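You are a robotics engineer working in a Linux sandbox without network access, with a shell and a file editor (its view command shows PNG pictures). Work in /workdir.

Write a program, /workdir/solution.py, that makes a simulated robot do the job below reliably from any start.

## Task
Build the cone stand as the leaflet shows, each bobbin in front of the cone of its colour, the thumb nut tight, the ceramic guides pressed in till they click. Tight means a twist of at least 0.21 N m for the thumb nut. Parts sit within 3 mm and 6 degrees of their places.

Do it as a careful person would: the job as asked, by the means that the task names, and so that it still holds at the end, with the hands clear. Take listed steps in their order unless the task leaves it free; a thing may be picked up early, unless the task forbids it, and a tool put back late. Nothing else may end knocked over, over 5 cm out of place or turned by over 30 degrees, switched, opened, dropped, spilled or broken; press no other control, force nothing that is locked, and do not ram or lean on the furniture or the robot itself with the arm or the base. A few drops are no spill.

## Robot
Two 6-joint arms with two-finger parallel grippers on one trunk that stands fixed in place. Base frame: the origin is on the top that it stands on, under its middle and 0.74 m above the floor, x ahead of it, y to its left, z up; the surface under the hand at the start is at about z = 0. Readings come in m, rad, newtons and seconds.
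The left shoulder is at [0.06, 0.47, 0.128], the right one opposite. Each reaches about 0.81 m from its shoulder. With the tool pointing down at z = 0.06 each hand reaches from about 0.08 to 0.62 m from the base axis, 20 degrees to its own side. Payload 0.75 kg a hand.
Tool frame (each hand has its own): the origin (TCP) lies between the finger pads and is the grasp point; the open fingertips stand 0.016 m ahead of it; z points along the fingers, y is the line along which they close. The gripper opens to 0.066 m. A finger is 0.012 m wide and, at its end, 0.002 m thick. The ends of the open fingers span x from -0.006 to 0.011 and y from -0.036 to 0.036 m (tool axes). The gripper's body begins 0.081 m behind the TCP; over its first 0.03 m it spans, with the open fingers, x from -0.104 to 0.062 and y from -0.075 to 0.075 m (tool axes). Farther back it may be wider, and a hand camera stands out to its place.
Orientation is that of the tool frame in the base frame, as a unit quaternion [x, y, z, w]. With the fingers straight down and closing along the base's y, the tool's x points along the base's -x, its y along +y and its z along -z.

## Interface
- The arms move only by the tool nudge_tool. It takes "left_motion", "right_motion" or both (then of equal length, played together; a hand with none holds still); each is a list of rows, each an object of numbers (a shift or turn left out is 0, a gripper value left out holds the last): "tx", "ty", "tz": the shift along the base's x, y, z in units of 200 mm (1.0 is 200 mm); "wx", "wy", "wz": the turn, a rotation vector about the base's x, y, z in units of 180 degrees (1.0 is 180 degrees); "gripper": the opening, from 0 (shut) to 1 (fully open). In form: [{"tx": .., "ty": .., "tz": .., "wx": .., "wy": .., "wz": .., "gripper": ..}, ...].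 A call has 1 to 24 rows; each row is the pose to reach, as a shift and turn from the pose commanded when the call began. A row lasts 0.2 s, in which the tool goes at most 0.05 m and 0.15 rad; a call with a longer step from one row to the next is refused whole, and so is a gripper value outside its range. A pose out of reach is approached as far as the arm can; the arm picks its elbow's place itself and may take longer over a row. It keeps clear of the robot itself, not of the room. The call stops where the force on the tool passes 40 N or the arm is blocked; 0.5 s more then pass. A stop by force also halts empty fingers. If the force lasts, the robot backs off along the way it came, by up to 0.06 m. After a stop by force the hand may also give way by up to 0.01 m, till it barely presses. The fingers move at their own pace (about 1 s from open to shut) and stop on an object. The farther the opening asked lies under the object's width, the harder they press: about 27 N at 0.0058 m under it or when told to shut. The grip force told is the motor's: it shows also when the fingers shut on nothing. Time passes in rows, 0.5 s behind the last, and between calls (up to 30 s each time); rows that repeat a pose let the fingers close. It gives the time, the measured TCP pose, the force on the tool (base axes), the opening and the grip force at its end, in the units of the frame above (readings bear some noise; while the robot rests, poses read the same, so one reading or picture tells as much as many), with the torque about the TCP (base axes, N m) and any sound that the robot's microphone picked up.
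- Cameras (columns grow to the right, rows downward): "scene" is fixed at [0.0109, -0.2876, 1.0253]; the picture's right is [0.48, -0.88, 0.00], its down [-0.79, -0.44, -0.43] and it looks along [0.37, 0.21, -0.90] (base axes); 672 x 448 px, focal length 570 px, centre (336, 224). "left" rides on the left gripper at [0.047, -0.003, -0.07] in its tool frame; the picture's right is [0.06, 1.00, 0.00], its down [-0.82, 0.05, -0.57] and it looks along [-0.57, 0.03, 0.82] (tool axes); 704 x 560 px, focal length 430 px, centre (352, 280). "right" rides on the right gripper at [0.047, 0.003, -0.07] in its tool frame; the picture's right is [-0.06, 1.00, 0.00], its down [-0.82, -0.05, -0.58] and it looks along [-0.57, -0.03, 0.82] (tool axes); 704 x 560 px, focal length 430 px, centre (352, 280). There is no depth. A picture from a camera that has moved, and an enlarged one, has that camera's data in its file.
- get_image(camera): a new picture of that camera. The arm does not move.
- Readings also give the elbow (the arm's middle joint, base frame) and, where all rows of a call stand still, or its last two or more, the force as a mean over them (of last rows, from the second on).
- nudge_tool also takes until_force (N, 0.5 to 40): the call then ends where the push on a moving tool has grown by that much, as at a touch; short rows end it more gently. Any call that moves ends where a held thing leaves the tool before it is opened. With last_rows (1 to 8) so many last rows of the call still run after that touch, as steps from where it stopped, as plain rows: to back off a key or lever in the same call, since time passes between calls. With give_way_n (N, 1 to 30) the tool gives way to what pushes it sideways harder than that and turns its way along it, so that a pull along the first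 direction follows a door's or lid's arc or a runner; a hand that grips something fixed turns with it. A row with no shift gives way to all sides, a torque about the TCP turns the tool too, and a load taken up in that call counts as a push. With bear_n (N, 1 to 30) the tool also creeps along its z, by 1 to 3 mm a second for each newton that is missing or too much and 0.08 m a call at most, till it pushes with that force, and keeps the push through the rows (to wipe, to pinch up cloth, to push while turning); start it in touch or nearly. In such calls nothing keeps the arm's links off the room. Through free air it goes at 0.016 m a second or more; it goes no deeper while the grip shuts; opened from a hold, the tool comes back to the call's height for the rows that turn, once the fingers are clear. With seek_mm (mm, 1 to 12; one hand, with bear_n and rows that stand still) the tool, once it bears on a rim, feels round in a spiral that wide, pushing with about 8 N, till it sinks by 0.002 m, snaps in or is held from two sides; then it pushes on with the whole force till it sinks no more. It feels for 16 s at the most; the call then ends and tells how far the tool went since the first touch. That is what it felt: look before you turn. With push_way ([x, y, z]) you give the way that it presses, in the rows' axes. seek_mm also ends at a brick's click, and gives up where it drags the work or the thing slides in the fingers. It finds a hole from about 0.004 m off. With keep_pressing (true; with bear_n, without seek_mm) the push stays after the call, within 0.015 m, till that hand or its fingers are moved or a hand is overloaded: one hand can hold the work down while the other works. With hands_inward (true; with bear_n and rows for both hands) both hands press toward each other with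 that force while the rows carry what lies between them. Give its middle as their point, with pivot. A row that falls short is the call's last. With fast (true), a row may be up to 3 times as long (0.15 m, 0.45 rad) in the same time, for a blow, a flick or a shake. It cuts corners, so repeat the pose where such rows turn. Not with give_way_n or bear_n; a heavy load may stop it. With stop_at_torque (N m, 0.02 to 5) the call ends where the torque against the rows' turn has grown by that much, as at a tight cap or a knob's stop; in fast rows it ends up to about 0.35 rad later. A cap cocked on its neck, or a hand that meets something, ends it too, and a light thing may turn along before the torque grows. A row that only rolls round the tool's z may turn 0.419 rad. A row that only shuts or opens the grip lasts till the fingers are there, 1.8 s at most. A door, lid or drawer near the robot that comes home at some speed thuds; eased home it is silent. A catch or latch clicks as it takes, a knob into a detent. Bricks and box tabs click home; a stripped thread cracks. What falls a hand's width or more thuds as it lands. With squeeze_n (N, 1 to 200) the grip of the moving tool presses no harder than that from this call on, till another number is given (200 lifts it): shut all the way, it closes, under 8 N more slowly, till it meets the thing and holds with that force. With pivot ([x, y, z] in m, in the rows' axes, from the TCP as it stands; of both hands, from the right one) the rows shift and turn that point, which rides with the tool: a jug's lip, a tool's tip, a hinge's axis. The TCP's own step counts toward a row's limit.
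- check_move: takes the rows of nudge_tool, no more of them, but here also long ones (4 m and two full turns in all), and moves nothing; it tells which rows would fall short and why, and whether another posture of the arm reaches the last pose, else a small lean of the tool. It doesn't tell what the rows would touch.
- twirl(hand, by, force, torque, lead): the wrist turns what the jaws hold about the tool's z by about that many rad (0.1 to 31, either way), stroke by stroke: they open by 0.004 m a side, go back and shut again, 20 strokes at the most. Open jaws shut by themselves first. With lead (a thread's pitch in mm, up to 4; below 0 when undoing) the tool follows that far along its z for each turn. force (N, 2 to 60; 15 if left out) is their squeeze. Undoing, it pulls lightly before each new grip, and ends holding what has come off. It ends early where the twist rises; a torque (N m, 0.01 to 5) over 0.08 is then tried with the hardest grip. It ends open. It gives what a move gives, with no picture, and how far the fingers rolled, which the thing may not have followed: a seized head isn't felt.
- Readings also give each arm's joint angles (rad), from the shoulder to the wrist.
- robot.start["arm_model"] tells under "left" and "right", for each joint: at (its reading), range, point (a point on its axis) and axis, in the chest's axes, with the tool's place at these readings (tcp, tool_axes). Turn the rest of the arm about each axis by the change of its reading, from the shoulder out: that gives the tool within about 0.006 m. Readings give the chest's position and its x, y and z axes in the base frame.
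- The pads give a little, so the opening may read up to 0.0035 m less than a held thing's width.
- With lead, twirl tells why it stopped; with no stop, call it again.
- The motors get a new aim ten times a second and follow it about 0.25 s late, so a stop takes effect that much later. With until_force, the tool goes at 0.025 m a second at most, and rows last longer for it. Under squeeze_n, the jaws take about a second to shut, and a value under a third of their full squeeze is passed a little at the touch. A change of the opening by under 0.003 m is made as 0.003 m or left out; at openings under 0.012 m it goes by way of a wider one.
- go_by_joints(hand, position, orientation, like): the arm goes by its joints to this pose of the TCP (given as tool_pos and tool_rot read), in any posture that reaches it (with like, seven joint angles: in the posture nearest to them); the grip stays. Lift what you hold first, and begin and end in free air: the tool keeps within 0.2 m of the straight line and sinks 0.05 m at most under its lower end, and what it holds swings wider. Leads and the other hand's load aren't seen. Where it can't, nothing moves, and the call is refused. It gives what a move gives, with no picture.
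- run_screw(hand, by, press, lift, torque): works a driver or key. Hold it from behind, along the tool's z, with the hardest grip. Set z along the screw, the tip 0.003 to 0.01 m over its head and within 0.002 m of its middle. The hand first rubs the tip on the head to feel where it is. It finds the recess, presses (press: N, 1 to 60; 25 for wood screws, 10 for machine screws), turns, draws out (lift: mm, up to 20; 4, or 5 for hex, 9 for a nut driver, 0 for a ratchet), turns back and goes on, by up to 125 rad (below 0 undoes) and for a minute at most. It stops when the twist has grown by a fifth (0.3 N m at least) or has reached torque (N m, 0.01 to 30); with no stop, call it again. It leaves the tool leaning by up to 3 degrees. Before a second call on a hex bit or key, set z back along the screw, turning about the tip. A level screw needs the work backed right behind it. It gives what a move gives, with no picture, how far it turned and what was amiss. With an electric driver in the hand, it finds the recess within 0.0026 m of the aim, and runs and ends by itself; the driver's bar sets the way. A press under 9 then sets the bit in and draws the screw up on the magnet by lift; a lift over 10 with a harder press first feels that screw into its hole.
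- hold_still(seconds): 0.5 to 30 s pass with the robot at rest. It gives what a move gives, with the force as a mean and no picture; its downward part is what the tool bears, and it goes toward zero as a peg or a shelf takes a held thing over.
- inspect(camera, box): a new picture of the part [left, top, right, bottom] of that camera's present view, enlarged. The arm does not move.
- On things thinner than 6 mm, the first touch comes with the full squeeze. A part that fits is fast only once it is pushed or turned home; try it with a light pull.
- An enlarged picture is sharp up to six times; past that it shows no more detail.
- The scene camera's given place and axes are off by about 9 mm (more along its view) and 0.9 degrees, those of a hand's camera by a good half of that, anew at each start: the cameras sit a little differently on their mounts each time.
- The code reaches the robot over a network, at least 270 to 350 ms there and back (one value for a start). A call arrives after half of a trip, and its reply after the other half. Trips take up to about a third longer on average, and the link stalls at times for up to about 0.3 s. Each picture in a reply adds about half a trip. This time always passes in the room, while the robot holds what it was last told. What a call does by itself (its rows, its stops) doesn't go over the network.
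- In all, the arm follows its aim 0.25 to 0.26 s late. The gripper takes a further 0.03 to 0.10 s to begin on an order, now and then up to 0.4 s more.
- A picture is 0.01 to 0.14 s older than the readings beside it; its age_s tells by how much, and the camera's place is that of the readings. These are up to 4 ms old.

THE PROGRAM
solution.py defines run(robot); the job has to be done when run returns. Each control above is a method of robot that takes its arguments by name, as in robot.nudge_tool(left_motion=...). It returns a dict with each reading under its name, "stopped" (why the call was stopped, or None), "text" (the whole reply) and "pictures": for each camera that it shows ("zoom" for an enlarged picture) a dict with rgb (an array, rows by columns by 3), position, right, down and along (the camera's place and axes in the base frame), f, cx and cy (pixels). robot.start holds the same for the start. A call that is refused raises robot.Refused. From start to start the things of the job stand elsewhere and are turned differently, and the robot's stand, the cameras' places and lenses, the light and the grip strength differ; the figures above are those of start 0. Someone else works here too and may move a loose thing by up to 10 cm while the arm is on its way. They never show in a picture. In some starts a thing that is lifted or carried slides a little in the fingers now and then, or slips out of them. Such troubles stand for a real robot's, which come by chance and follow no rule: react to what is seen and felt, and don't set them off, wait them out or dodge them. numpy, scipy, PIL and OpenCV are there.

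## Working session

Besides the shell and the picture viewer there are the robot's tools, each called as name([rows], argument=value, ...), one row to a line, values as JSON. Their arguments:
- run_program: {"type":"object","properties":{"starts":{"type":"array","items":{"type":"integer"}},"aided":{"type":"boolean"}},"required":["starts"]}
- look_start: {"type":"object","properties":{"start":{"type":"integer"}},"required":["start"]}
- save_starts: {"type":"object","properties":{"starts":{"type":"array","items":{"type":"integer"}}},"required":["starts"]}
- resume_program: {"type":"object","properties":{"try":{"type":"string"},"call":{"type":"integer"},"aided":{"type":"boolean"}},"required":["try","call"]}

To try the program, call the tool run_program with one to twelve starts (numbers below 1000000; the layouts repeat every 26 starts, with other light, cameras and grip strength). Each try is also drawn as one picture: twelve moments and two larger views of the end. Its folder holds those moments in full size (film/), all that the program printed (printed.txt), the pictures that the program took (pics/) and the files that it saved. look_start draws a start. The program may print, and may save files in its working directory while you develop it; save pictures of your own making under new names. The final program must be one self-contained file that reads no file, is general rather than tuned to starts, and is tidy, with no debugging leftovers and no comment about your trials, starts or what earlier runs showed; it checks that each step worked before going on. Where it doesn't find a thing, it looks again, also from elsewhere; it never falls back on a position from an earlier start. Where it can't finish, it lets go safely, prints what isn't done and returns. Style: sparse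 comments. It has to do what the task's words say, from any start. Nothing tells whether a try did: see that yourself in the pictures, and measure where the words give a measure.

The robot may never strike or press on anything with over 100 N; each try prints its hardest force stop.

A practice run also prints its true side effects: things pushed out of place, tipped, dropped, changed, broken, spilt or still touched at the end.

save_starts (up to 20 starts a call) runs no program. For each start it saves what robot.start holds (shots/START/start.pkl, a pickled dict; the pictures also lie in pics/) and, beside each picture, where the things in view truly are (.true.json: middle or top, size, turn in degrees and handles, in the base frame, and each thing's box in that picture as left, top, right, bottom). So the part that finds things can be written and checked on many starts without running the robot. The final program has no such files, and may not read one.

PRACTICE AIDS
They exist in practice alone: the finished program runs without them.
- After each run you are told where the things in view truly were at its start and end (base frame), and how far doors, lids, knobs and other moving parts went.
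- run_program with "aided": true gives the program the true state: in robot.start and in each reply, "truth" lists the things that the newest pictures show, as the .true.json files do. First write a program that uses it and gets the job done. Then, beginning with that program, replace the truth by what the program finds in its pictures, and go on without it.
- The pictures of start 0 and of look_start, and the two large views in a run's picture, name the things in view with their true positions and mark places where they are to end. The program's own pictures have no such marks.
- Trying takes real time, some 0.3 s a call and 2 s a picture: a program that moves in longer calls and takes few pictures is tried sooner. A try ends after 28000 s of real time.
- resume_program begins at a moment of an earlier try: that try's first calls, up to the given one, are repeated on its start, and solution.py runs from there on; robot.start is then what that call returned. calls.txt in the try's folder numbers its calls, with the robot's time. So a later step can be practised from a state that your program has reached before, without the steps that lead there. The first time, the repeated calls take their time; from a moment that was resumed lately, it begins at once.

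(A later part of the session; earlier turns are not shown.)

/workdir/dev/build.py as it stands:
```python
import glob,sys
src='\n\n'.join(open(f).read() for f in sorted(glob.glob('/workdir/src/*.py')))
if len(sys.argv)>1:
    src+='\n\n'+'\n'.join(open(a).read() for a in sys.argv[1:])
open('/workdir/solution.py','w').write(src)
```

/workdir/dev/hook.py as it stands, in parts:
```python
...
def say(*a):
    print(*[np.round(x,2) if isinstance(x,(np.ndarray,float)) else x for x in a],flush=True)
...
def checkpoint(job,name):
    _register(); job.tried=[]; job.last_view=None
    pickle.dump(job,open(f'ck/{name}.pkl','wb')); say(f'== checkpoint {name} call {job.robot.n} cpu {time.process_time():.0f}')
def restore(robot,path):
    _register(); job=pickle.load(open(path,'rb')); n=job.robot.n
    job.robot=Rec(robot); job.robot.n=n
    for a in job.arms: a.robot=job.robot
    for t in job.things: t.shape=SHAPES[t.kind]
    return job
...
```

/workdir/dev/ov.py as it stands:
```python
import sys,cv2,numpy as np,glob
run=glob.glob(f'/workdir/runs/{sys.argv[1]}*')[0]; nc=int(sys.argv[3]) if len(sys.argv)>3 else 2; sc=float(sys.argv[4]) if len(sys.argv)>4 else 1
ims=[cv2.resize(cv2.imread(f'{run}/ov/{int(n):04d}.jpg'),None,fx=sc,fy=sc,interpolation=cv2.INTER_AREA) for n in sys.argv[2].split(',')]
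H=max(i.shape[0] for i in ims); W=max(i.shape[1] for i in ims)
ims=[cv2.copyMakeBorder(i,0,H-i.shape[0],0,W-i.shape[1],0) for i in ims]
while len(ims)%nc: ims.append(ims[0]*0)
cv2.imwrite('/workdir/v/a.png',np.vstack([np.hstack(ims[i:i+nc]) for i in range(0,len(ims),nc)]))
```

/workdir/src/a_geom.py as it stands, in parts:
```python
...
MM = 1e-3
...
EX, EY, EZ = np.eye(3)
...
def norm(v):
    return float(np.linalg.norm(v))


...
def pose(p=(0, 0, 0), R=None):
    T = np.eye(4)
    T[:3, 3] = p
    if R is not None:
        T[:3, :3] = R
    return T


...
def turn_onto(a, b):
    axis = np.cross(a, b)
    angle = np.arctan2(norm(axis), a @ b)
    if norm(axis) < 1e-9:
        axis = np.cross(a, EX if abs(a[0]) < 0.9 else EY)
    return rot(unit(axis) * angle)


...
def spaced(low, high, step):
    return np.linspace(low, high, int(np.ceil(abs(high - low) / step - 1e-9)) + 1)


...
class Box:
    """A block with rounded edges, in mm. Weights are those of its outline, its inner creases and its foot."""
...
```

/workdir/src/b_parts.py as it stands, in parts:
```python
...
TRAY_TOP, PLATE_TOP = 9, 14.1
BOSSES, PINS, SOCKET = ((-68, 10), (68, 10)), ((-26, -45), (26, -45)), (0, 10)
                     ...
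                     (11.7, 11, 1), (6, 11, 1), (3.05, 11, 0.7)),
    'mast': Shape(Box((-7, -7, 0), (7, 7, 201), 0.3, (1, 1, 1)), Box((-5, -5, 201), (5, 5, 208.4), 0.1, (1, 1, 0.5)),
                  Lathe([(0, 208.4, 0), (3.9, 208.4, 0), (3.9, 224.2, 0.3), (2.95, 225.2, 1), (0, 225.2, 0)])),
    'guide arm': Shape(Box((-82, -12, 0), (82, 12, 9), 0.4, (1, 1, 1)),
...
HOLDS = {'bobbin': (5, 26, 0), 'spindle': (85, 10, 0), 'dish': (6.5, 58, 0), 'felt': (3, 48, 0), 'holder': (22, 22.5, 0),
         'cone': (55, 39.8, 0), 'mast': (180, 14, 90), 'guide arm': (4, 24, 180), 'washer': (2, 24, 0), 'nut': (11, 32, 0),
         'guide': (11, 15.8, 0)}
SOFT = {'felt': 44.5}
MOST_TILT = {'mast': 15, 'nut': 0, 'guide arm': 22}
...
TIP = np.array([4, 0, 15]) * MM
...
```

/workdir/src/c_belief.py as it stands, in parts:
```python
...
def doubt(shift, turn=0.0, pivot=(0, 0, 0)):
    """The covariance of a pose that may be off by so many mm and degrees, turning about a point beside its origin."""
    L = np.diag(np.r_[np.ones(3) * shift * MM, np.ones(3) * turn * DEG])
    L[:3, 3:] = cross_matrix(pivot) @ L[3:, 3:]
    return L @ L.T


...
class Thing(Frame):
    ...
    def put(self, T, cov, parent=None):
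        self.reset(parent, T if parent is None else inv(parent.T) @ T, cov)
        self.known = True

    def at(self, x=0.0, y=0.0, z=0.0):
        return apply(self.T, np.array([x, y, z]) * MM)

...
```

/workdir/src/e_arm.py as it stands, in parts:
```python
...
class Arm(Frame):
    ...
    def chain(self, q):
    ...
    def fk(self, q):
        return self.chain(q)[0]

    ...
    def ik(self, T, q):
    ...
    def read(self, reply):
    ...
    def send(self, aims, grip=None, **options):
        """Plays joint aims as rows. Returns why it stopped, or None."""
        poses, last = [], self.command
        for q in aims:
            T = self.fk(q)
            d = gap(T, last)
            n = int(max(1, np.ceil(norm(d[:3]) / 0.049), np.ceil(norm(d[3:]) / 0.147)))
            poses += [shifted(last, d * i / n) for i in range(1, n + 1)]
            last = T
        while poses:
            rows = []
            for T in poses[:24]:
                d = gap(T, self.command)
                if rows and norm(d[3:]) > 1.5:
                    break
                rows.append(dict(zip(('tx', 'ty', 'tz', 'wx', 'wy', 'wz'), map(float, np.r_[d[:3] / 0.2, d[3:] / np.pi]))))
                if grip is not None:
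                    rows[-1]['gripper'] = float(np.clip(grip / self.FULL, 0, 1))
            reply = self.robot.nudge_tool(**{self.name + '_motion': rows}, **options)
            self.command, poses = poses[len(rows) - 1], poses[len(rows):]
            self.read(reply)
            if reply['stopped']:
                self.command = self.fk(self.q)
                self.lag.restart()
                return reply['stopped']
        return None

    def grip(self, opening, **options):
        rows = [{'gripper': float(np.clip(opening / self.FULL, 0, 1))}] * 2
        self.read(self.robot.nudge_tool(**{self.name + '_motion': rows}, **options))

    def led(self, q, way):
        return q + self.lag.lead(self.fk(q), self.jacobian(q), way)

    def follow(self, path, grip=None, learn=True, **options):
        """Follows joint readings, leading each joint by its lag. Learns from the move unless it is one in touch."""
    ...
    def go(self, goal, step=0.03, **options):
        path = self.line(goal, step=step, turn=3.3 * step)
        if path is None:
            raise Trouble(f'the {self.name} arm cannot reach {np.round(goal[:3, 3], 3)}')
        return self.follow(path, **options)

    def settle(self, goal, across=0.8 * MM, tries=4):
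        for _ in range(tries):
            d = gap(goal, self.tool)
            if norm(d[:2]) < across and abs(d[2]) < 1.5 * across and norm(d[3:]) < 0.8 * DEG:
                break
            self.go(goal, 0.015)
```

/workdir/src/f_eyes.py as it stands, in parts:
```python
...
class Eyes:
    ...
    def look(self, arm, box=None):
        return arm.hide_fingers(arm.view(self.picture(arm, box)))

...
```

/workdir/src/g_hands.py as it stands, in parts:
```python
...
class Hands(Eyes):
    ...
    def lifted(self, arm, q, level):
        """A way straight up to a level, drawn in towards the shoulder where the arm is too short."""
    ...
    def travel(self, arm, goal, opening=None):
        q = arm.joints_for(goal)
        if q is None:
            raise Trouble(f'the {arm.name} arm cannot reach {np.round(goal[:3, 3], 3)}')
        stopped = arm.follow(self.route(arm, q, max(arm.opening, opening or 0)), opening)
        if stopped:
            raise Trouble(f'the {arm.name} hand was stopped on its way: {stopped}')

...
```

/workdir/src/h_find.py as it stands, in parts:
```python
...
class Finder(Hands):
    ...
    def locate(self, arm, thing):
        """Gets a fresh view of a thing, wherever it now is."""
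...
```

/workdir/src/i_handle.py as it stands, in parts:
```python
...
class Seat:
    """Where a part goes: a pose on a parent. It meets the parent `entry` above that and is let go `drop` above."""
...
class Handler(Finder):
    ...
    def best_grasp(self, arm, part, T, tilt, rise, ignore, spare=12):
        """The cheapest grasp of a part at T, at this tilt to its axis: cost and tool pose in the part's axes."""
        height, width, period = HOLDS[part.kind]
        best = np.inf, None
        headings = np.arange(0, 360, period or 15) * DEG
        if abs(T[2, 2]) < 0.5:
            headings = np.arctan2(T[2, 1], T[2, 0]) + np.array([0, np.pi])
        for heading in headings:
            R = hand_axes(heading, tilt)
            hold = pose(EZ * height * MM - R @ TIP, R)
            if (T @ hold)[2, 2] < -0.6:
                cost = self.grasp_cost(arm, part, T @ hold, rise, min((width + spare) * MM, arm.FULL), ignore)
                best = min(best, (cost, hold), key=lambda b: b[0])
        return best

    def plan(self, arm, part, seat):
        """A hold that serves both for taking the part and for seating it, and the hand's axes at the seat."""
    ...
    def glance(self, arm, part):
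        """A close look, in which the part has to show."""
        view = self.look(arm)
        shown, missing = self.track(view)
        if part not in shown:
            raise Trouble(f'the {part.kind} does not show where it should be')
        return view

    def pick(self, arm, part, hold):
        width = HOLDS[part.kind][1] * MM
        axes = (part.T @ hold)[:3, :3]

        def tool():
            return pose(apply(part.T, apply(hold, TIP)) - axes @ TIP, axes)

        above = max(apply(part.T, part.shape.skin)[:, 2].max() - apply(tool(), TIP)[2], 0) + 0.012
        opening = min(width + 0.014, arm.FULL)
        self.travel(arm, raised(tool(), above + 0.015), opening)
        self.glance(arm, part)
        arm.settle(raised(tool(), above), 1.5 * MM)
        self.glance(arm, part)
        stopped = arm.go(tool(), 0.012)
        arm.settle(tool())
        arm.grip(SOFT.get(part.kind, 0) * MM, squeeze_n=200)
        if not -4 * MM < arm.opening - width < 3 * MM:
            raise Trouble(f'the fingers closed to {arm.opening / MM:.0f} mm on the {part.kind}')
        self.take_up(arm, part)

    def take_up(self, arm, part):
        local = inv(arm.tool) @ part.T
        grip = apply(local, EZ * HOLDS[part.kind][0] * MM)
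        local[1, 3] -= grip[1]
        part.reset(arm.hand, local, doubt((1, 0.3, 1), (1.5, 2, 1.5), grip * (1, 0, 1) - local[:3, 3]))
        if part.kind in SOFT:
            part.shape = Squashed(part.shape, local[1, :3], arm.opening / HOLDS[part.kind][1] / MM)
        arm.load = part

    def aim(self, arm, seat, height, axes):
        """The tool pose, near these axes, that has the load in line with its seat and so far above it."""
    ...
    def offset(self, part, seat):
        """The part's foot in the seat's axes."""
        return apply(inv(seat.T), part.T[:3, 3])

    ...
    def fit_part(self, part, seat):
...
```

View /workdir/v/a.png

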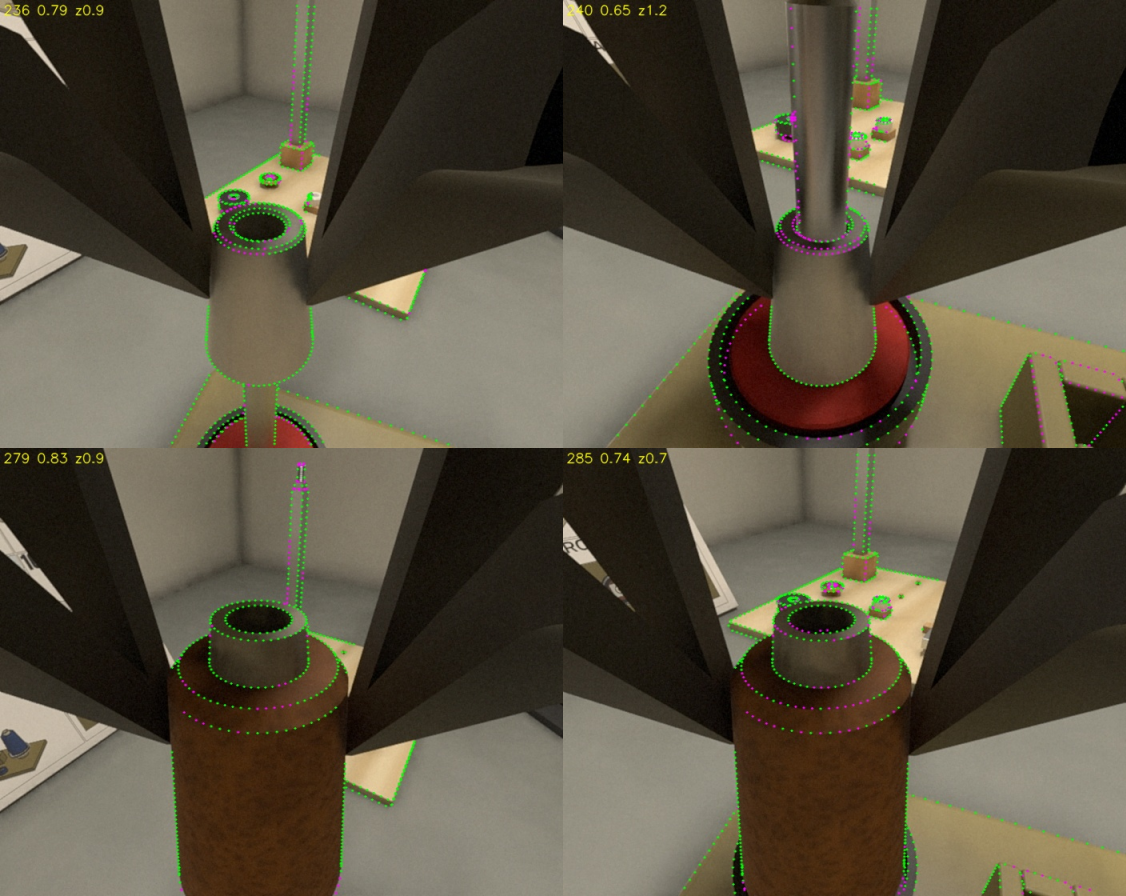

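```bash
cd /workdir && python3 - <<'E'
p='src/b_parts.py'; s=open(p).read()
s=s.replace("SOFT = {'felt': 44.5}","SQUEEZE = {'felt': 5}")
s=s.replace("'mast': (180, 14, 90)","'mast': (155, 14, 90)").replace("'nut': (11, 32, 0)","'nut': (9, 32, 0)")
open(p,'w').write(s)
p='src/i_handle.py'; s=open(p).read()
s=s.replace("""        arm.grip(SOFT.get(part.kind, 0) * MM, squeeze_n=200)
        if not -4 * MM < arm.opening - width < 3 * MM:""","""        arm.grip(0, squeeze_n=SQUEEZE.get(part.kind, 200))
        if not -(8 if part.kind in SQUEEZE else 4) * MM < arm.opening - width < 3 * MM:""")
s=s.replace("if part.kind in SOFT:","if part.kind in SQUEEZE:")
s=s.replace("""            hold = pose(EZ * height * MM - R @ TIP, R)
""","""            hold = pose(EZ * height * MM - R @ (TIP * (part.kind != 'nut', 1, 1)), R)
""")
open(p,'w').write(s)
p='src/e_arm.py'; s=open(p).read()
s=s.replace("""            self.read(reply)
            if reply['stopped']:
                self.command = self.fk(self.q)
                self.lag.restart()
                return reply['stopped']
        return None
""","""            self.read(reply)
            if reply['stopped']:
                self.restart()
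                return reply['stopped']
        return None

    def restart(self):
        self.command = self.fk(self.q)
        self.lag.restart()
""")
s=s.replace("""        self.read(self.robot.nudge_tool(**{self.name + '_motion': rows}, **options))
""","""        self.read(self.robot.nudge_tool(**{self.name + '_motion': rows}, **options))
        if self.reply['stopped']:
            self.restart()
""")
open(p,'w').write(s)
E
cat > dev/e10.py <<'E'
def parts(job,kind,colour=None): return [t for t in job.things if t.kind==kind and not t.fitted and colour in(None,t.colour)]
def run(robot):
    job=restore(robot,'/workdir/runs/019_start13/ck/cone.pkl'); b=job.base
    mast=job.mast=parts(job,'mast')[0]; job.fit_part(mast,Seat(b,*SOCKET,PLATE_TOP,27.9)); checkpoint(job,'mast')
    job.bar=parts(job,'guide arm')[0]; job.fit_part(job.bar,Seat(mast,0,0,201,24.2)); checkpoint(job,'bar')
    job.fit_part(parts(job,'washer')[0],Seat(mast,0,0,210,15.2)); checkpoint(job,'washer')
E
python3 dev/build.py dev/hook.py dev/e10.py
```

```text
(no output)
```

resume_program(try="019_start13", call=311)

```text
start 13: the program ran to its end; ended at 774 s after 69 calls; force stops 0; side effects: none; picture: runs/020_start13/film.png
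truly, at the start (base frame, m): cone stand base middle [0.37, -0.066, 0.021], turned -178.0 degrees; square mast middle [0.436, -0.397, 0.121], turned -93.0 degrees; spindle middle [0.355, 0.14, 0.062], turned 90.0 degrees; cone dish middle [0.355, 0.315, 0.015], turned 90.0 degrees; felt pad middle [0.273, 0.212, 0.02], turned 90.0 degrees; cone holder middle [0.246, 0.354, 0.027], turned -127.0 degrees; brown thread cone middle [0.44, 0.225, 0.05], turned 90.0 degrees; large brown bobbin middle [0.361, -0.409, 0.015], turned 87.0 degrees; spindle middle [0.435, 0.14, 0.062], turned 90.0 degrees; cone dish middle [0.355, 0.225, 0.015], turned 90.0 degrees; felt pad middle [0.273, 0.134, 0.02], turned 90.0 degrees; cone holder middle [0.277, 0.278, 0.027], turned 90.0 degrees; blue thread cone middle [0.44, 0.315, 0.05], turned 90.0 degrees; large blue bobbin middle [0.363, -0.354, 0.015], turned 87.0 degrees; guide arm middle [0.29, -0.32, 0.022], turned -93.0 degrees; thick washer middle [0.435, -0.322, 0.019], turned 87.0 degrees
truly, at the end (base frame, m): cone stand base middle [0.214, -0.047, 0.021], turned -170.0 degrees; square mast middle [0.216, -0.057, 0.126], turned 10.0 degrees; cone dish middle [0.149, -0.068, 0.037], turned -20.0 degrees; large brown bobbin middle [0.233, 0.001, 0.02], turned 100.0 degrees; spindle middle [0.149, -0.069, 0.067], turned 54.0 degrees; blue thread cone middle [0.149, -0.068, 0.083], turned -6.0 degrees; large blue bobbin middle [0.181, -0.008, 0.02], turned 40.0 degrees; guide arm middle [0.216, -0.058, 0.219], turned -170.0 degrees; thick washer middle [0.216, -0.058, 0.225], turned 70.0 degrees; thumb nut middle [0.438, -0.253, 0.018], turned 87.0 degrees; ceramic thread guide middle [0.368, -0.244, 0.019], turned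 87.0 degrees; ceramic thread guide middle [0.365, -0.299, 0.019], turned 87.0 degrees; flannel middle [0.296, 0.495, 0.021], its own corners [[0.317, 0.484, 0.001], [0.221, 0.517, 0.001], [0.352, 0.422, 0.029], [0.426, 0.438, 0.005]], 25% lying open; spindle parts board middle [0.355, 0.23, 0.016], turned -90.0 degrees; mast parts board middle [0.359, -0.323, 0.02], turned -93.0 degrees; cone stand leaflet middle [0.614, -0.045, 0.133], turned -92.0 degrees
ash64 nut65
  grip 13.7 24.5
  [326] track 0.78 z2.8 1.1s base78 left88 bobb79 bobb71 mast51 spin52 dish80 dish86 felt60 felt58 cone87 cone84 MISS spindle 0.36
  [328] track 0.80 z1.4 0.7s base78 left88 bobb82 bobb61 mast54 spin46 dish82 dish88 felt75 felt49 cone87 cone86 MISS spindle 0.32
    off [-1.1 -1.  35. ] tilt 0.3 F [1. 3. 2.]
    off [ 0.6  0.4 31.3] tilt 0.1 F [-0.  2.  0.]
    off [ 0.6 -0.1 21.2] tilt 0.2 F [-0.  3. -0.]
  [333] track 0.79 z1.3 0.8s base75 left78 bobb81 bobb64 mast53 spin44 dish82 dish81 felt75 felt48 cone87 cone88 MISS spindle 0.27
  grip 20.7 0.0
  [336] track 0.83 z0.7 0.8s base77 left89 bobb78 bobb61 mast69 spin52 dish81 dish88 felt70 felt70 cone90 cone85 MISS spindle 0.36
== checkpoint mast call 336 cpu 7
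  [338] track 0.79 z1.7 0.4s righ84 guid82 wash71 nut72 guid66 guid59
plan guide arm right tilt 8 take 86 put 9 0.5s
  [340] track 0.71 z1.6 0.3s base75 righ72 bobb64 mast63 guid69 guid70 dish52 felt55
  [342] track 0.75 z1.2 0.6s base77 righ76 guid72 guid63 MISS bobbin 0.39 MISS dish 0.38
  grip 23.8 24.3
  [348] track 0.78 z1.6 0.5s base81 left85 righ91 bobb45 guid79 wash66 nut70 guid63 guid67
  [350] track 0.76 z0.9 0.4s base60 left87 righ90 bobb53 guid77 wash63 nut66 guid62 guid68
    off [ 0.  -1.1 27.6] tilt 0.0 F [ 0.  0. -1.]
    off [-0.9 -0.5 26.2] tilt 0.0 F [ 1.  2. -2.]
    off [-0.8 -0.8 30.8] tilt 0.3 F [1. 6. 2.]
    off [ 0.   0.2 26.9] tilt 0.2 F [ 1. -1. -4.]
    off [-0.9 -0.9 15. ] tilt 0.1 F [ 4. 11.  4.]
  [357] track 0.75 z0.9 0.5s base86 left83 righ90 bobb74 mast42 guid70 wash62 nut67 guid54 guid61
  grip 29.6 0.1
  [360] track 0.76 z2.4 0.4s base89 left85 righ89 bobb75 mast55 guid74 wash66 nut65 guid60 guid65
== checkpoint bar call 360 cpu 12
  [362] track 0.81 z1.6 0.5s righ87 wash79 nut70 guid65 guid75
plan washer right tilt 8 take 26 put 9 4.6s
  [364] track 0.80 z1.2 0.2s righ78 wash82 nut70
  [366] track 0.77 z0.8 0.3s righ66 wash82 nut70
  grip 23.0 24.2
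  [371] track 0.79 z1.5 0.5s base85 left79 righ84 bobb57 mast65 guid72 wash81 nut60 guid60 guid65
  [373] track 0.79 z1.3 0.5s base93 left83 righ90 bobb75 mast41 guid63 wash65 nut67 guid59 guid67
    off [-0.2  0.5 19.8] tilt 0.1 F [ 0. -1. -2.]
    off [-0.8 -0.2  7.3] tilt 0.2 F [ 3. 10.  4.]
  [377] track 0.77 z3.4 0.5s base86 left83 righ88 bobb66 mast63 guid67 wash62 nut70 guid61 guid66
  grip 30.0 0.2
  [380] track 0.77 z3.2 0.4s base85 left84 righ88 bobb73 mast63 guid75 wash58 nut67 guid62 guid67
== checkpoint washer call 380 cpu 21
```

```bash
cd /workdir && head -5 runs/020_start13/printed.txt; python3 dev/ov.py 020 328,350,357,373,377,380 3 0.7
```

```text
  [313] track 0.81 z2.3 0.5s righ92 mast78 wash74 nut70 guid62 guid71
plan mast right tilt 0 take -3 put 99 0.4s
  [315] track 0.82 z1.5 0.2s righ91 mast80 wash65 nut71
  [318] track 0.82 z0.7 0.2s righ93 mast81 wash64 nut65
  grip 13.7 24.5
```

View /workdir/v/a.png

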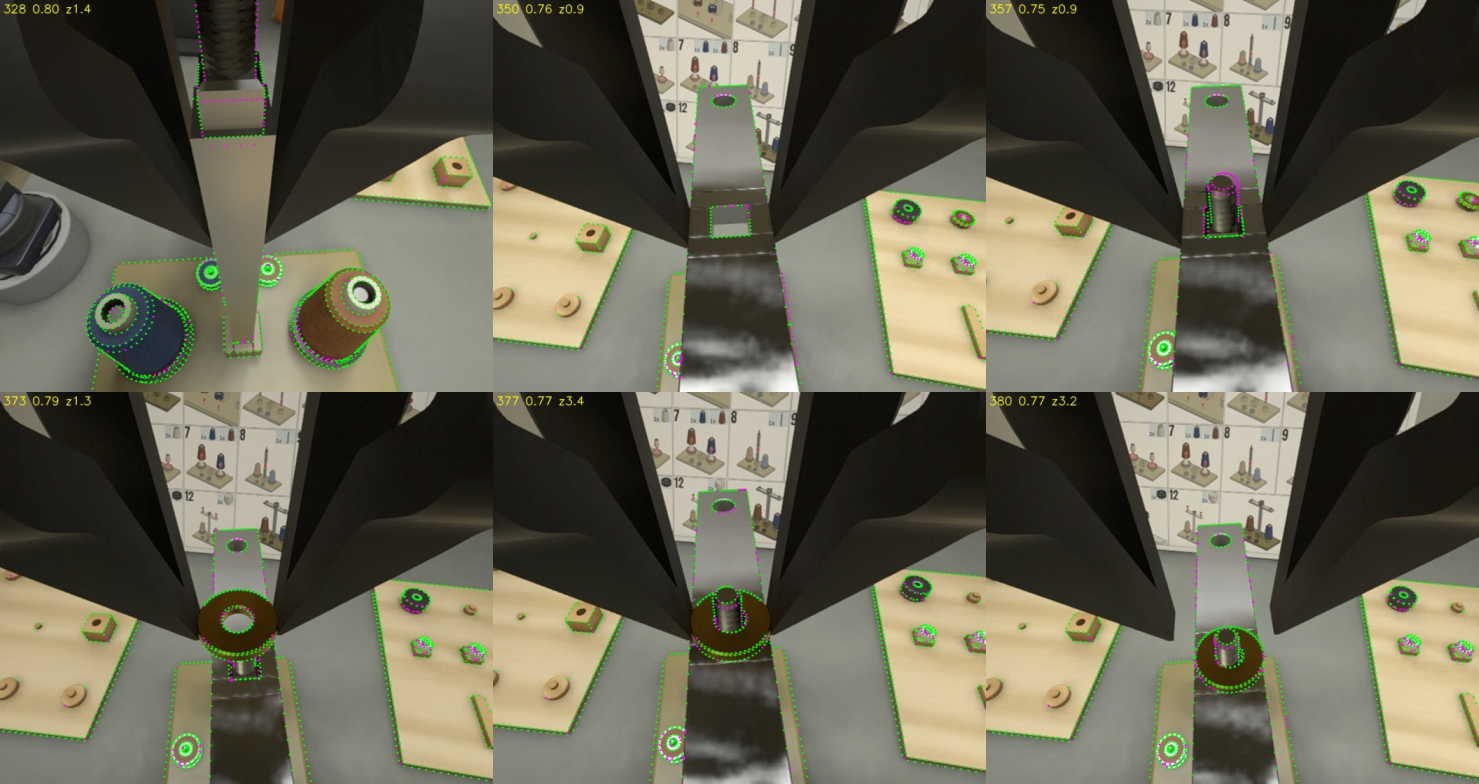

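```bash
cd /workdir && python3 - <<'E'
p='src/b_parts.py'; s=open(p).read()
s=s.replace("Box((-7, -7, 0), (7, 7, 201), 0.3, (1, 1, 1)), Box((-5, -5, 201), (5, 5, 208.4), 0.1, (1, 1, 0.5))","Box((-7, -7, 0), (7, 7, 200), 0.3, (1, 1, 1)), Box((-5, -5, 200), (5, 5, 207.4), 0.1, (1, 1, 0.5))")
s=s.replace("(0, 208.4, 0), (3.9, 208.4, 0), (3.9, 224.2, 0.3), (2.95, 225.2, 1), (0, 225.2, 0)","(0, 207.4, 0), (3.9, 207.4, 0), (3.9, 223.2, 0.3), (2.95, 224.2, 1), (0, 224.2, 0)")
open(p,'w').write(s)
E
cat > dev/e11.py <<'E'
def parts(job,kind,colour=None): return [t for t in job.things if t.kind==kind and not t.fitted and colour in(None,t.colour)]
def run(robot):
    job=restore(robot,'/workdir/runs/020_start13/ck/washer.pkl'); b=job.base; arm=job.right
    job.bar.local[2,3]-=.001
    for t in job.things:
        if t.kind=='washer': t.local[2,3]-=.001
    part=parts(job,'nut')[0]; seat=Seat(job.mast,0,0,213,11.2,8)
    job.locate(arm, part)
    hold, axes = job.plan(arm, part, seat)
    job.pick(arm, part, hold)
    arm.follow(job.lifted(arm, arm.q, arm.tool[2, 3] + 0.045))
    job.travel(arm, job.aim(arm, seat, seat.entry + 0.02, axes))
    job.glance(arm, part)
    arm.go(job.aim(arm, seat, seat.entry + 0.01, axes), 0.008)
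    job.glance(arm, part)
    for height in (6, 4, 6, 4):
        arm.go(job.aim(arm, seat, seat.entry + height * MM, axes), 0.008)
        if norm(job.offset(part, seat)[:2]) < 0.7 * MM: break
    checkpoint(job,'nuthover')
    arm.go(job.aim(arm, seat, seat.entry-.006, axes), 0.004, learn=False); job.offset(part,seat)
    job.glance(arm, part); job.offset(part,seat); say('q',arm.q)
    checkpoint(job,'nuton')
    for i in range(3):
        r=job.robot.twirl(hand='right',by=31,force=15,torque=0.3,lead=1.25); print(r['text'][:900]); print({k:v for k,v in r.items() if k not in('text','pictures') and 'left' not in k})
        arm.read(r); arm.restart(); job.offset(part,seat); say('q',arm.q); job.look(arm)
E
python3 dev/build.py dev/hook.py dev/e11.py
```

```text
(no output)
```

resume_program(try="020_start13", call=380)

```text
start 13: the program ran to its end; ended at 853 s after 26 calls; force stops 0; side effects: none; picture: runs/021_start13/film.png
truly, at the start (base frame, m): cone stand base middle [0.37, -0.066, 0.021], turned -178.0 degrees; square mast middle [0.436, -0.397, 0.121], turned -93.0 degrees; spindle middle [0.355, 0.14, 0.062], turned 90.0 degrees; cone dish middle [0.355, 0.315, 0.015], turned 90.0 degrees; felt pad middle [0.273, 0.212, 0.02], turned 90.0 degrees; cone holder middle [0.246, 0.354, 0.027], turned -127.0 degrees; brown thread cone middle [0.44, 0.225, 0.05], turned 90.0 degrees; large brown bobbin middle [0.361, -0.409, 0.015], turned 87.0 degrees; spindle middle [0.435, 0.14, 0.062], turned 90.0 degrees; cone dish middle [0.355, 0.225, 0.015], turned 90.0 degrees; felt pad middle [0.273, 0.134, 0.02], turned 90.0 degrees; cone holder middle [0.277, 0.278, 0.027], turned 90.0 degrees; blue thread cone middle [0.44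, 0.315, 0.05], turned 90.0 degrees; large blue bobbin middle [0.363, -0.354, 0.015], turned 87.0 degrees; guide arm middle [0.29, -0.32, 0.022], turned -93.0 degrees; thick washer middle [0.435, -0.322, 0.019], turned 87.0 degrees
truly, at the end (base frame, m): cone stand base middle [0.214, -0.047, 0.021], turned -170.0 degrees; square mast middle [0.216, -0.057, 0.126], turned 10.0 degrees; spindle middle [0.283, -0.046, 0.067], turned 70.0 degrees; cone dish middle [0.149, -0.068, 0.037], turned -20.0 degrees; brown thread cone middle [0.283, -0.044, 0.083], turned 84.0 degrees; large brown bobbin middle [0.233, 0.001, 0.02], turned 100.0 degrees; spindle middle [0.149, -0.069, 0.067], turned 54.0 degrees; cone dish middle [0.282, -0.045, 0.037], turned 10.0 degrees; felt pad middle [0.283, -0.046, 0.039], turned 25.0 degrees; blue thread cone middle [0.149, -0.068, 0.083], turned -6.0 degrees; large blue bobbin middle [0.181, -0.008, 0.02], turned 40.0 degrees; guide arm middle [0.216, -0.058, 0.219], turned -170.0 degrees; thick washer middle [0.217, -0.058, 0.225], turned 70.0 degrees; thumb nut middle [0.216, -0.057, 0.243], turned -50.0 degrees; ceramic thread guide middle [0.368, -0.244, 0.019], turned 87.0 degrees; ceramic thread guide middle [0.365, -0.299, 0.019], turned 87.0 degrees
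_joint angles: [1.22, 0.332, 0.0, 0.902, -0.01, 1.874, 1.628]
right_elbow: [0.1131, -0.325, 0.392]
chest position: [-0.0001, -0.0, 0.128]
chest axes: [[1.0, 0.0, 0.0], [0.0, 1.0, 0.0], [0.0, 0.0, 1.0]]
fingers rolled: 0.0
strokes: 0
stopped: the jaws are shut, and hold nothing
{'stopped': 'the jaws are shut, and hold nothing', 't': 849.4, 'right_tool_pos': [0.2145, -0.0538, 0.2921], 'right_tool_rot': [0.205, 0.979, 0.016, 0.008], 'right_ft_force': [1.9, 7.3, 3.6], 'right_mean force': [2.12, 7.24, 4.3], 'right_torque': [-0.06, -0.04, 0.02], 'right_opening': 0.0, 'right_grip_force': 3.9, 'right_joint angles': [1.22, 0.332, 0.0, 0.902, -0.01, 1.874, 1.628], 'right_elbow': [0.1131, -0.325, 0.392], 'chest position': [-0.0001, -0.0, 0.128], 'chest axes': [[1.0, 0.0, 0.0], [0.0, 1.0, 0.0], [0.0, 0.0, 1.0]], 'fingers rolled': 0.0, 'strokes': 0}
    off [-0.3 -1.3 41.2] tilt 1.2 F [2. 7. 4.]
q [ 1.22  0.33  0.9  -0.01  1.87  1.63]
   >> 405 twirl the jaws are shut, and hold nothing []
t: 852.3
left_tool_pos: [0.2237, 0.4352, 0.2638]
left_tool_rot: [-0.009, 1.0, 0.028, 0.002]
left_ft_force: [0.0, -0.5, -0.1]
left_mean force: [0.16, 0.1, 0.1]
left_torque: [0.0, 0.01, 0.01]
left_opening: 0.0655
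left_grip_force: 0.0
left_joint angles: [0.274, -0.618, 0.0, 2.002, -0.056, 1.77, 0.279]
left_elbow: [-0.061, 0.5041, 0.4071]
right_tool_pos: [0.2145, -0.054, 0.2921]
right_tool_rot: [0.205, 0.979, 0.016, 0.008]
right_ft_force: [1.8, 5.6, 4.1]
right_mean force: [1.98, 6.01, 3.19]
right_torque: [-0.08, 0.02, -0.01]
right_opening: 0.0
right_grip_force: 4.0
right_joint angles: [1.22, 0.332, 0.0, 0.904, -0.01, 1.873, 1.628]
right_elbow: [0.113, -0.326, 0.3918]
chest position: [-0.0001, -0.0, 0.128]
chest axes: [[1.0, 0.0, 0.0], [0.0, 1.0, 0.0], [0.0, 0.0, 1.0]]
fingers rolled: 0.0
strokes: 0
stopped: the jaws are shut, and hold nothing
{'stopped': 'the jaws are shut, and hold nothing', 't': 852.3, 'right_tool_pos': [0.2145, -0.054, 0.2921], 'right_tool_rot': [0.205, 0.979, 0.016, 0.008], 'right_ft_force': [1.8, 5.6, 4.1], 'right_mean force': [1.98, 6.01, 3.19], 'right_torque': [-0.08, 0.02, -0.01], 'right_opening': 0.0, 'right_grip_force': 4.0, 'right_joint angles': [1.22, 0.332, 0.0, 0.904, -0.01, 1.873, 1.628], 'right_elbow': [0.113, -0.326, 0.3918], 'chest position': [-0.0001, -0.0, 0.128], 'chest axes': [[1.0, 0.0, 0.0], [0.0, 1.0, 0.0], [0.0, 0.0, 1.0]], 'fingers rolled': 0.0, 'strokes': 0}
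    off [-0.3 -1.1 41.1] tilt 1.2 F [2. 6. 3.]
q [ 1.22  0.33  0.9  -0.01  1.87  1.63]
```

```bash
cd /workdir && grep -v -E '^(left|right|chest|\{)' runs/021_start13/printed.txt | head -50; ls runs/021_start13/ov; python3 dev/ov.py 021 $(ls runs/021_start13/ov | tail -6 | sed 's/.jpg//' | tr '\n' ',' | sed 's/,$//') 3 0.7
```

```text
  [382] track 0.86 z1.6 0.4s righ91 nut80 guid70
plan nut right tilt 0 take 56 put 69 1.0s
  [384] track 0.77 z1.3 0.2s righ86 nut68 guid81
  [386] track 0.78 z0.9 0.3s righ87 nut71 guid79
  grip 30.8 23.7
  [394] track 0.77 z2.7 0.4s base62 left87 guid82 wash55 nut72 spin47 spin47 dish79 dish63 felt68 cone82 cone68
  [396] track 0.77 z1.4 0.7s base63 left86 guid85 wash43 nut73 spin55 dish80 dish74 felt62 cone84 cone69 MISS spindle 0.37
    off [-0.5 -1.  16.1] tilt 0.2 F [4. 9. 6.]
    off [-0.2 -0.5 12.6] tilt 0.3 F [ 5. 11.  4.]
== checkpoint nuthover call 398 cpu 5
    off [0.3 0.3 7.6] tilt 0.5 F [ 0. -1. -5.]
  [400] track 0.76 z2.9 0.9s base65 left87 mast80 guid67 wash58 nut68 spin50 dish81 dish79 felt54 cone82 cone80 MISS spindle 0.33
    off [0.3 0.1 8.1] tilt 0.1 F [ 0. -1. -5.]
q [ 1.22  0.29  1.07 -0.    1.74  0.  ]
== checkpoint nuton call 400 cpu 6
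   >> 401 twirl the force on the tool changed by as much as was asked; the commanded pose is now the measured one []
t: 844.4
stopped: the force on the tool changed by as much as was asked; the commanded pose is now the measured one
fingers rolled: 2.618
strokes: 2
    off [ 0.7 -1.5 39.4] tilt 0.9 F [-2. -5. -6.]
q [ 1.22  0.33  0.91 -0.01  1.87  1.63]
   >> 403 twirl the jaws are shut, and hold nothing []
t: 849.4
fingers rolled: 0.0
strokes: 0
stopped: the jaws are shut, and hold nothing
    off [-0.3 -1.3 41.2] tilt 1.2 F [2. 7. 4.]
q [ 1.22  0.33  0.9  -0.01  1.87  1.63]
   >> 405 twirl the jaws are shut, and hold nothing []
t: 852.3
fingers rolled: 0.0
strokes: 0
stopped: the jaws are shut, and hold nothing
    off [-0.3 -1.1 41.1] tilt 1.2 F [2. 6. 3.]
q [ 1.22  0.33  0.9  -0.01  1.87  1.63]
0382.jpg
0384.jpg
0386.jpg
0394.jpg
0396.jpg
0400.jpg
0402.jpg
0404.jpg
0406.jpg
```

View /workdir/v/a.png

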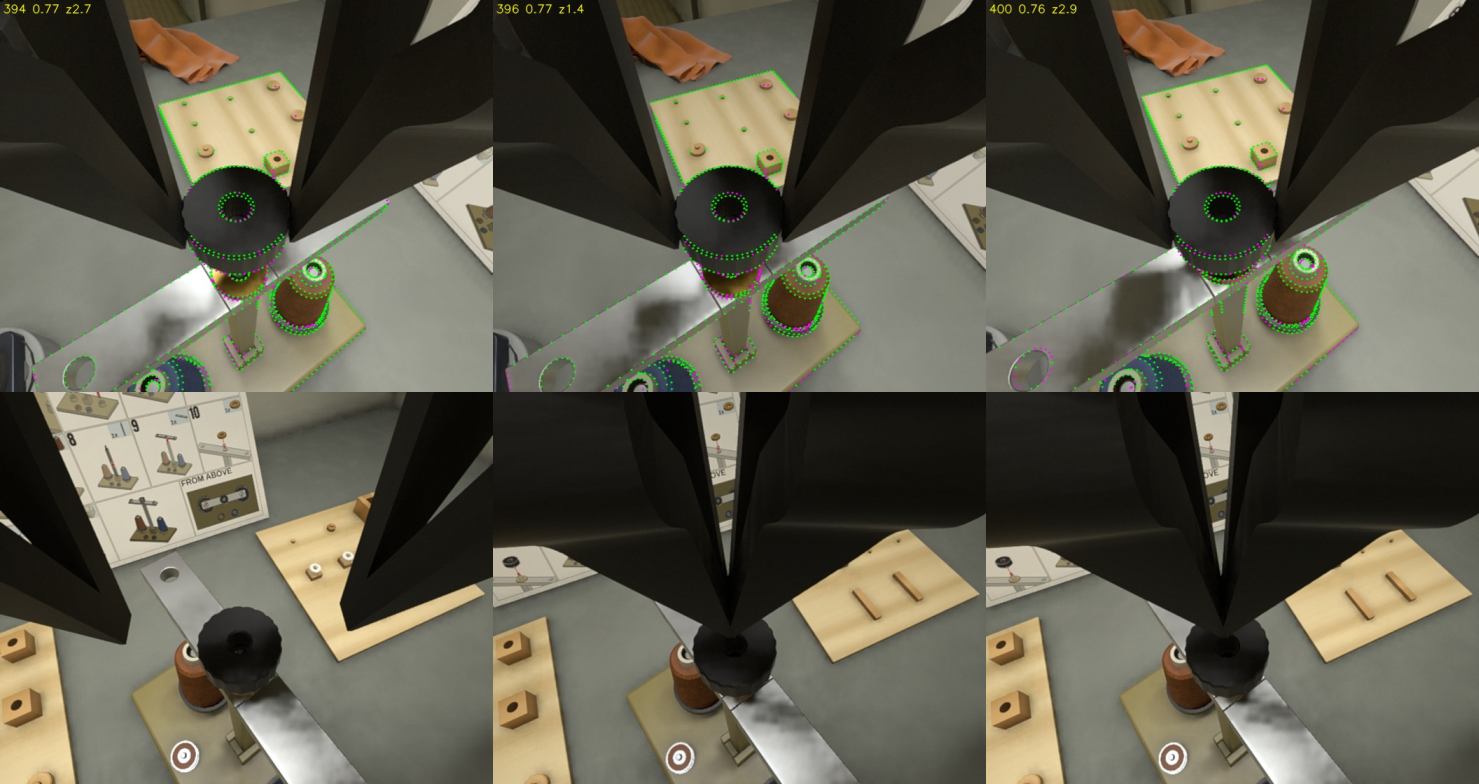

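```bash
cd /workdir && grep -n -A24 '>> 401' runs/021_start13/printed.txt | cut -c1-900; tail -12 runs/021_start13/calls.txt | cut -c1-300; ls runs/021_start13/ runs/021_start13/film
```

```text
16:   >> 401 twirl the force on the tool changed by as much as was asked; the commanded pose is now the measured one []
17-t: 844.4
18-left_tool_pos: [0.2237, 0.4352, 0.2638]
19-left_tool_rot: [-0.009, 1.0, 0.028, 0.002]
20-left_ft_force: [-0.3, -1.0, -0.3]
21-left_torque: [0.04, -0.02, -0.02]
22-left_opening: 0.0655
23-left_grip_force: 0.1
24-left_joint angles: [0.274, -0.618, 0.0, 2.002, -0.056, 1.77, 0.279]
25-left_elbow: [-0.061, 0.5041, 0.4071]
26-right_tool_pos: [0.2135, -0.0537, 0.2903]
27-right_tool_rot: [0.204, 0.979, 0.013, 0.006]
28-right_ft_force: [-1.5, -5.4, -6.3]
29-right_torque: [0.13, -0.03, 0.02]
30-right_opening: 0.0659
31-right_grip_force: 0.1
32-right_joint angles: [1.22, 0.333, 0.0, 0.906, -0.009, 1.874, 1.628]
33-right_elbow: [0.1131, -0.325, 0.392]
34-chest position: [-0.0001, -0.0, 0.128]
35-chest axes: [[1.0, 0.0, 0.0], [0.0, 1.0, 0.0], [0.0, 0.0, 1.0]]
36-stopped: the force on the tool changed by as much as was asked; the commanded pose is now the measured one
37-fingers rolled: 2.618
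38-strokes: 2
39-{'stopped': 'the force on the tool changed by as much as was asked; the commanded pose is now the measured one', 't': 844.4, 'right_tool_pos': [0.2135, -0.0537, 0.2903], 'right_tool_rot': [0.204, 0.979, 0.013, 0.006], 'right_ft_force': [-1.5, -5.4, -6.3], 'right_torque': [0.13, -0.03, 0.02], 'right_opening': 0.0659, 'right_grip_force': 0.1, 'right_joint angles': [1.22, 0.333, 0.0, 0.906, -0.009, 1.874, 1.628], 'right_elbow': [0.1131, -0.325, 0.392], 'chest position': [-0.0001, -0.0, 0.128], 'chest axes': [[1.0, 0.0, 0.0], [0.0, 1.0, 0.0], [0.0, 0.0, 1.0]], 'fingers rolled': 2.618, 'strokes': 2}
40-    off [ 0.7 -1.5 39.4] tilt 0.9 F [-2. -5. -6.]
395 803.6 s nudge_tool
396 804.0 s get_image
397 806.4 s nudge_tool
398 807.9 s nudge_tool
399 809.7 s nudge_tool
400 810.0 s get_image
401 844.4 s twirl
402 844.8 s get_image
403 849.4 s twirl
404 849.7 s get_image
405 852.3 s twirl
406 852.6 s get_image
runs/021_start13/:
calls.txt
ck
film
film.png
log.txt
moves.pkl
ov
pics
printed.txt
solution.py

runs/021_start13/film:
00_642s.png
01_676s.png
02_676s.png
03_715s.png
04_715s.png
05_753s.png
06_753s.png
07_794s.png
08_794s.png
09_844s.png
10_844s.png
11_853s.png
```

```bash
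cd /workdir && cat > dev/e12.py <<'E'
def run(robot):
    job=restore(robot,'/workdir/runs/021_start13/ck/nuton.pkl'); b=job.base; arm=job.right; part=arm.load
    seat=Seat(job.mast,0,0,213,11.2,8); say('limits',arm.limits[5],'axis',arm.chain(arm.q)[2][5],arm.tool[:3,2])
    def roll(to,step,**o):
        q=arm.q.copy(); path=[np.r_[q0[:5],a] for a in spaced(q[5],to,step)[1:]]
        return arm.follow(path,learn=False,**o)
    def report(tag): say(tag,'q5',arm.q[5],'torque',np.array(arm.reply['right_torque']),'F',arm.force,'open',arm.opening*1e3,'z',job.offset(part,seat)[2]*1e3)
    q0=arm.q.copy(); done=False; total=0
    for stroke in range(10):
        while arm.q[5]<2.5:
            a=arm.q[5]; s=roll(min(a+1.35,2.6),0.14,stop_at_torque=0.12); total+=arm.q[5]-a
            say(' q5',arm.q[5],'total',total,np.array(arm.reply['right_torque']),arm.force)
            if s: done=True; break
        if done: break
        arm.grip(.042); arm.load=None; T=part.T; part.put(T,doubt((.3,.3,1.5),1),job.mast)
        roll(-2.6,.14); job.glance(arm,part); job.offset(part,seat)
        R=arm.tool[:3,:3]; R=turn_onto(R[:,2],-job.mast.axis)@R
        goal=pose(part.at(z=9)-R@(0,0,.015),R); arm.settle(goal,.6*MM); q0=arm.q.copy()
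        arm.grip(0); job.take_up(arm,part)
    checkpoint(job,'snug')
    for i in range(8):
        a=arm.q[5]; q0=arm.q.copy(); arm.send([arm.ik(arm.command,arm.q)+np.r_[np.zeros(5),.03]]*3)
        say(' q5',arm.q[5]*100,np.array(arm.reply['right_torque']),arm.force)
        if abs(arm.reply['right_torque'][2])>.4: break
    arm.grip(.042); job.look(arm)
E
python3 dev/build.py dev/hook.py dev/e12.py
```

```text
(no output)
```

resume_program(try="021_start13", call=400)

```text
start 13: the program ran to its end; ended at 1078 s after 111 calls; force stops 0; side effects: none; picture: runs/022_start13/film.png
truly, at the start (base frame, m): cone stand base middle [0.37, -0.066, 0.021], turned -178.0 degrees; square mast middle [0.436, -0.397, 0.121], turned -93.0 degrees; spindle middle [0.355, 0.14, 0.062], turned 90.0 degrees; cone dish middle [0.355, 0.315, 0.015], turned 90.0 degrees; felt pad middle [0.273, 0.212, 0.02], turned 90.0 degrees; cone holder middle [0.246, 0.354, 0.027], turned -127.0 degrees; brown thread cone middle [0.44, 0.225, 0.05], turned 90.0 degrees; large brown bobbin middle [0.361, -0.409, 0.015], turned 87.0 degrees; spindle middle [0.435, 0.14, 0.062], turned 90.0 degrees; cone dish middle [0.355, 0.225, 0.015], turned 90.0 degrees; felt pad middle [0.273, 0.134, 0.02], turned 90.0 degrees; cone holder middle [0.277, 0.278, 0.027], turned 90.0 degrees; blue thread cone middle [0.44, 0.315, 0.05], turned 90.0 degrees; large blue bobbin middle [0.363, -0.354, 0.015], turned 87.0 degrees; guide arm middle [0.29, -0.32, 0.022], turned -93.0 degrees; thick washer middle [0.435, -0.322, 0.019], turned 87.0 degrees
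truly, at the end (base frame, m): cone stand base middle [0.214, -0.047, 0.021], turned -170.0 degrees; square mast middle [0.216, -0.057, 0.126], turned 8.0 degrees; spindle middle [0.283, -0.046, 0.067], turned 70.0 degrees; cone dish middle [0.149, -0.068, 0.037], turned -20.0 degrees; felt pad middle [0.148, -0.069, 0.039], turned 115.0 degrees; brown thread cone middle [0.283, -0.044, 0.083], turned 84.0 degrees; spindle middle [0.149, -0.069, 0.067], turned 54.0 degrees; cone dish middle [0.282, -0.045, 0.037], turned 10.0 degrees; blue thread cone middle [0.149, -0.068, 0.083], turned -6.0 degrees; large blue bobbin middle [0.181, -0.008, 0.02], turned 40.0 degrees; guide arm middle [0.216, -0.057, 0.218], turned -173.0 degrees; thumb nut middle [0.216, -0.057, 0.236], turned 23.0 degrees; ceramic thread guide middle [0.368, -0.244, 0.019], turned 87.0 degrees; ceramic thread guide middle [0.365, -0.299, 0.019], turned 87.0 degrees; flannel middle [0.296, 0.495, 0.021], its own corners [[0.317, 0.484, 0.001], [0.221, 0.517, 0.001], [0.352, 0.422, 0.029], [0.426, 0.438, 0.005]], 25% lying open; spindle parts board middle [0.355, 0.23, 0.016], turned -90.0 degrees

 q5 1.44 total 17.03 [ 0.17 -0.05  0.05] [-2.6 -5.1 -5. ]
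 q5 2.6 total 18.19 [-0.31  0.15  0.02] [2.2 7.3 5.1]
  grip 42.1 0.1
  [452] track 0.69 z2.4 1.2s base56 righ86 bobb79 bobb58 wash68 nut69 dish44 dish59 cone66 MISS guide arm 0.20 MISS mast 0.29 MISS felt 0.27
    off [-0.2 -0.4  4.4] tilt 1.0 F [1. 2. 1.]
  grip 30.0 24.1
 q5 -1.26 total 19.53 [-0.32  0.01  0.01] [0.1 0.5 0.1]
 q5 0.09 total 20.88 [ 0.19 -0.26  0.05] [-2.4 -5.6  1. ]
 q5 1.44 total 22.22 [ 0.11 -0.27 -0.01] [-2.2 -5.3 -2.5]
 q5 2.6 total 23.38 [0.1  0.06 0.06] [-2.3 -5.6 -0.4]
  grip 42.1 0.1
  [464] track 0.68 z3.8 0.9s base49 righ84 bobb78 nut66 dish52 dish60 cone69 MISS bobbin 0.55 MISS mast 0.13 MISS guide arm 0.25 MISS felt 0.24
    off [-0.9 -0.7  3.8] tilt 0.9 F [-1. -2. -2.]
  grip 30.0 23.9
 q5 -1.25 total 24.73 [-0.02  0.    0.07] [0.6 1.  0.6]
 q5 0.1 total 26.08 [-0.19 -0.06  0.06] [ 0.5 -1.  -0.5]
 q5 1.44 total 27.42 [ 0.03 -0.2   0.03] [-0.5 -2.  -1. ]
 q5 2.6 total 28.58 [-0.05 -0.12  0.  ] [-1.8 -2.9 -0.3]
  grip 42.1 0.1
  [479] track 0.65 z4.3 1.2s base49 righ82 bobb79 nut69 dish43 dish59 cone43 MISS bobbin 0.55 MISS mast 0.17 MISS guide arm 0.22 MISS felt 0.21
    off [-0.5 -2.1  2. ] tilt 1.4 F [-1. -2. -1.]
  grip 30.0 23.6
 q5 -1.25 total 29.93 [ 0.26 -0.11  0.05] [-1.8 -5.7 -1.6]
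 q5 0.1 total 31.29 [ 0.16 -0.23  0.03] [-0.2 -1.8 -1.5]
 q5 1.46 total 32.64 [-0.1  -0.12  0.06] [-2.7 -8.9 -1.4]
 q5 2.6 total 33.78 [-0.12 -0.13  0.05] [-0.1  0.2  0. ]
  grip 42.1 0.1
  [494] track 0.70 z2.9 1.2s base51 righ84 bobb79 bobb58 nut72 dish65 cone61 MISS mast 0.21 MISS guide arm 0.22 MISS dish 0.38 MISS felt 0.26
    off [-0.9 -1.5  1.2] tilt 1.8 F [ 0. -0. -2.]
  grip 30.4 24.1
 q5 -1.25 total 35.13 [ 0.   -0.1   0.05] [-0.4 -2.  -4.1]
 q5 0.1 total 36.47 [-0.04 -0.01  0.04] [ 1.4  2.3 -1.8]
 q5 1.45 total 37.82 [ 0.17 -0.12  0.04] [-1.2 -5.5 -7.1]
   >> 501 nudge_tool stopped in row 10 (right hand): the torque grew by the amount asked; the commanded pose is now the measured one []
 q5 2.57 total 38.94 [ 0.16  0.03 -0.02] [-0.6 -0.1 -2.9]
== checkpoint snug call 501 cpu 12
 q5 258.18 [0.17 0.02 0.11] [-0.44 -0.9  -1.81]
 q5 260.81 [0.18 0.04 0.23] [-0.37 -0.92 -2.01]
 q5 263.89 [0.24 0.04 0.24] [-1.05 -3.63 -4.5 ]
 q5 266.3 [-0.18  0.05  0.24] [1.7  4.19 4.52]
 q5 269.22 [0.14 0.07 0.29] [-0.19 -1.61 -2.02]
 q5 271.83 [0.18 0.07 0.36] [ 0.15 -1.58 -2.02]
 q5 275.06 [0.19 0.1  0.34] [ 0.06 -1.54 -2.12]
 q5 277.65 [0.22 0.09 0.37] [ 0.04 -1.3  -1.81]
  grip 42.1 0.1
```

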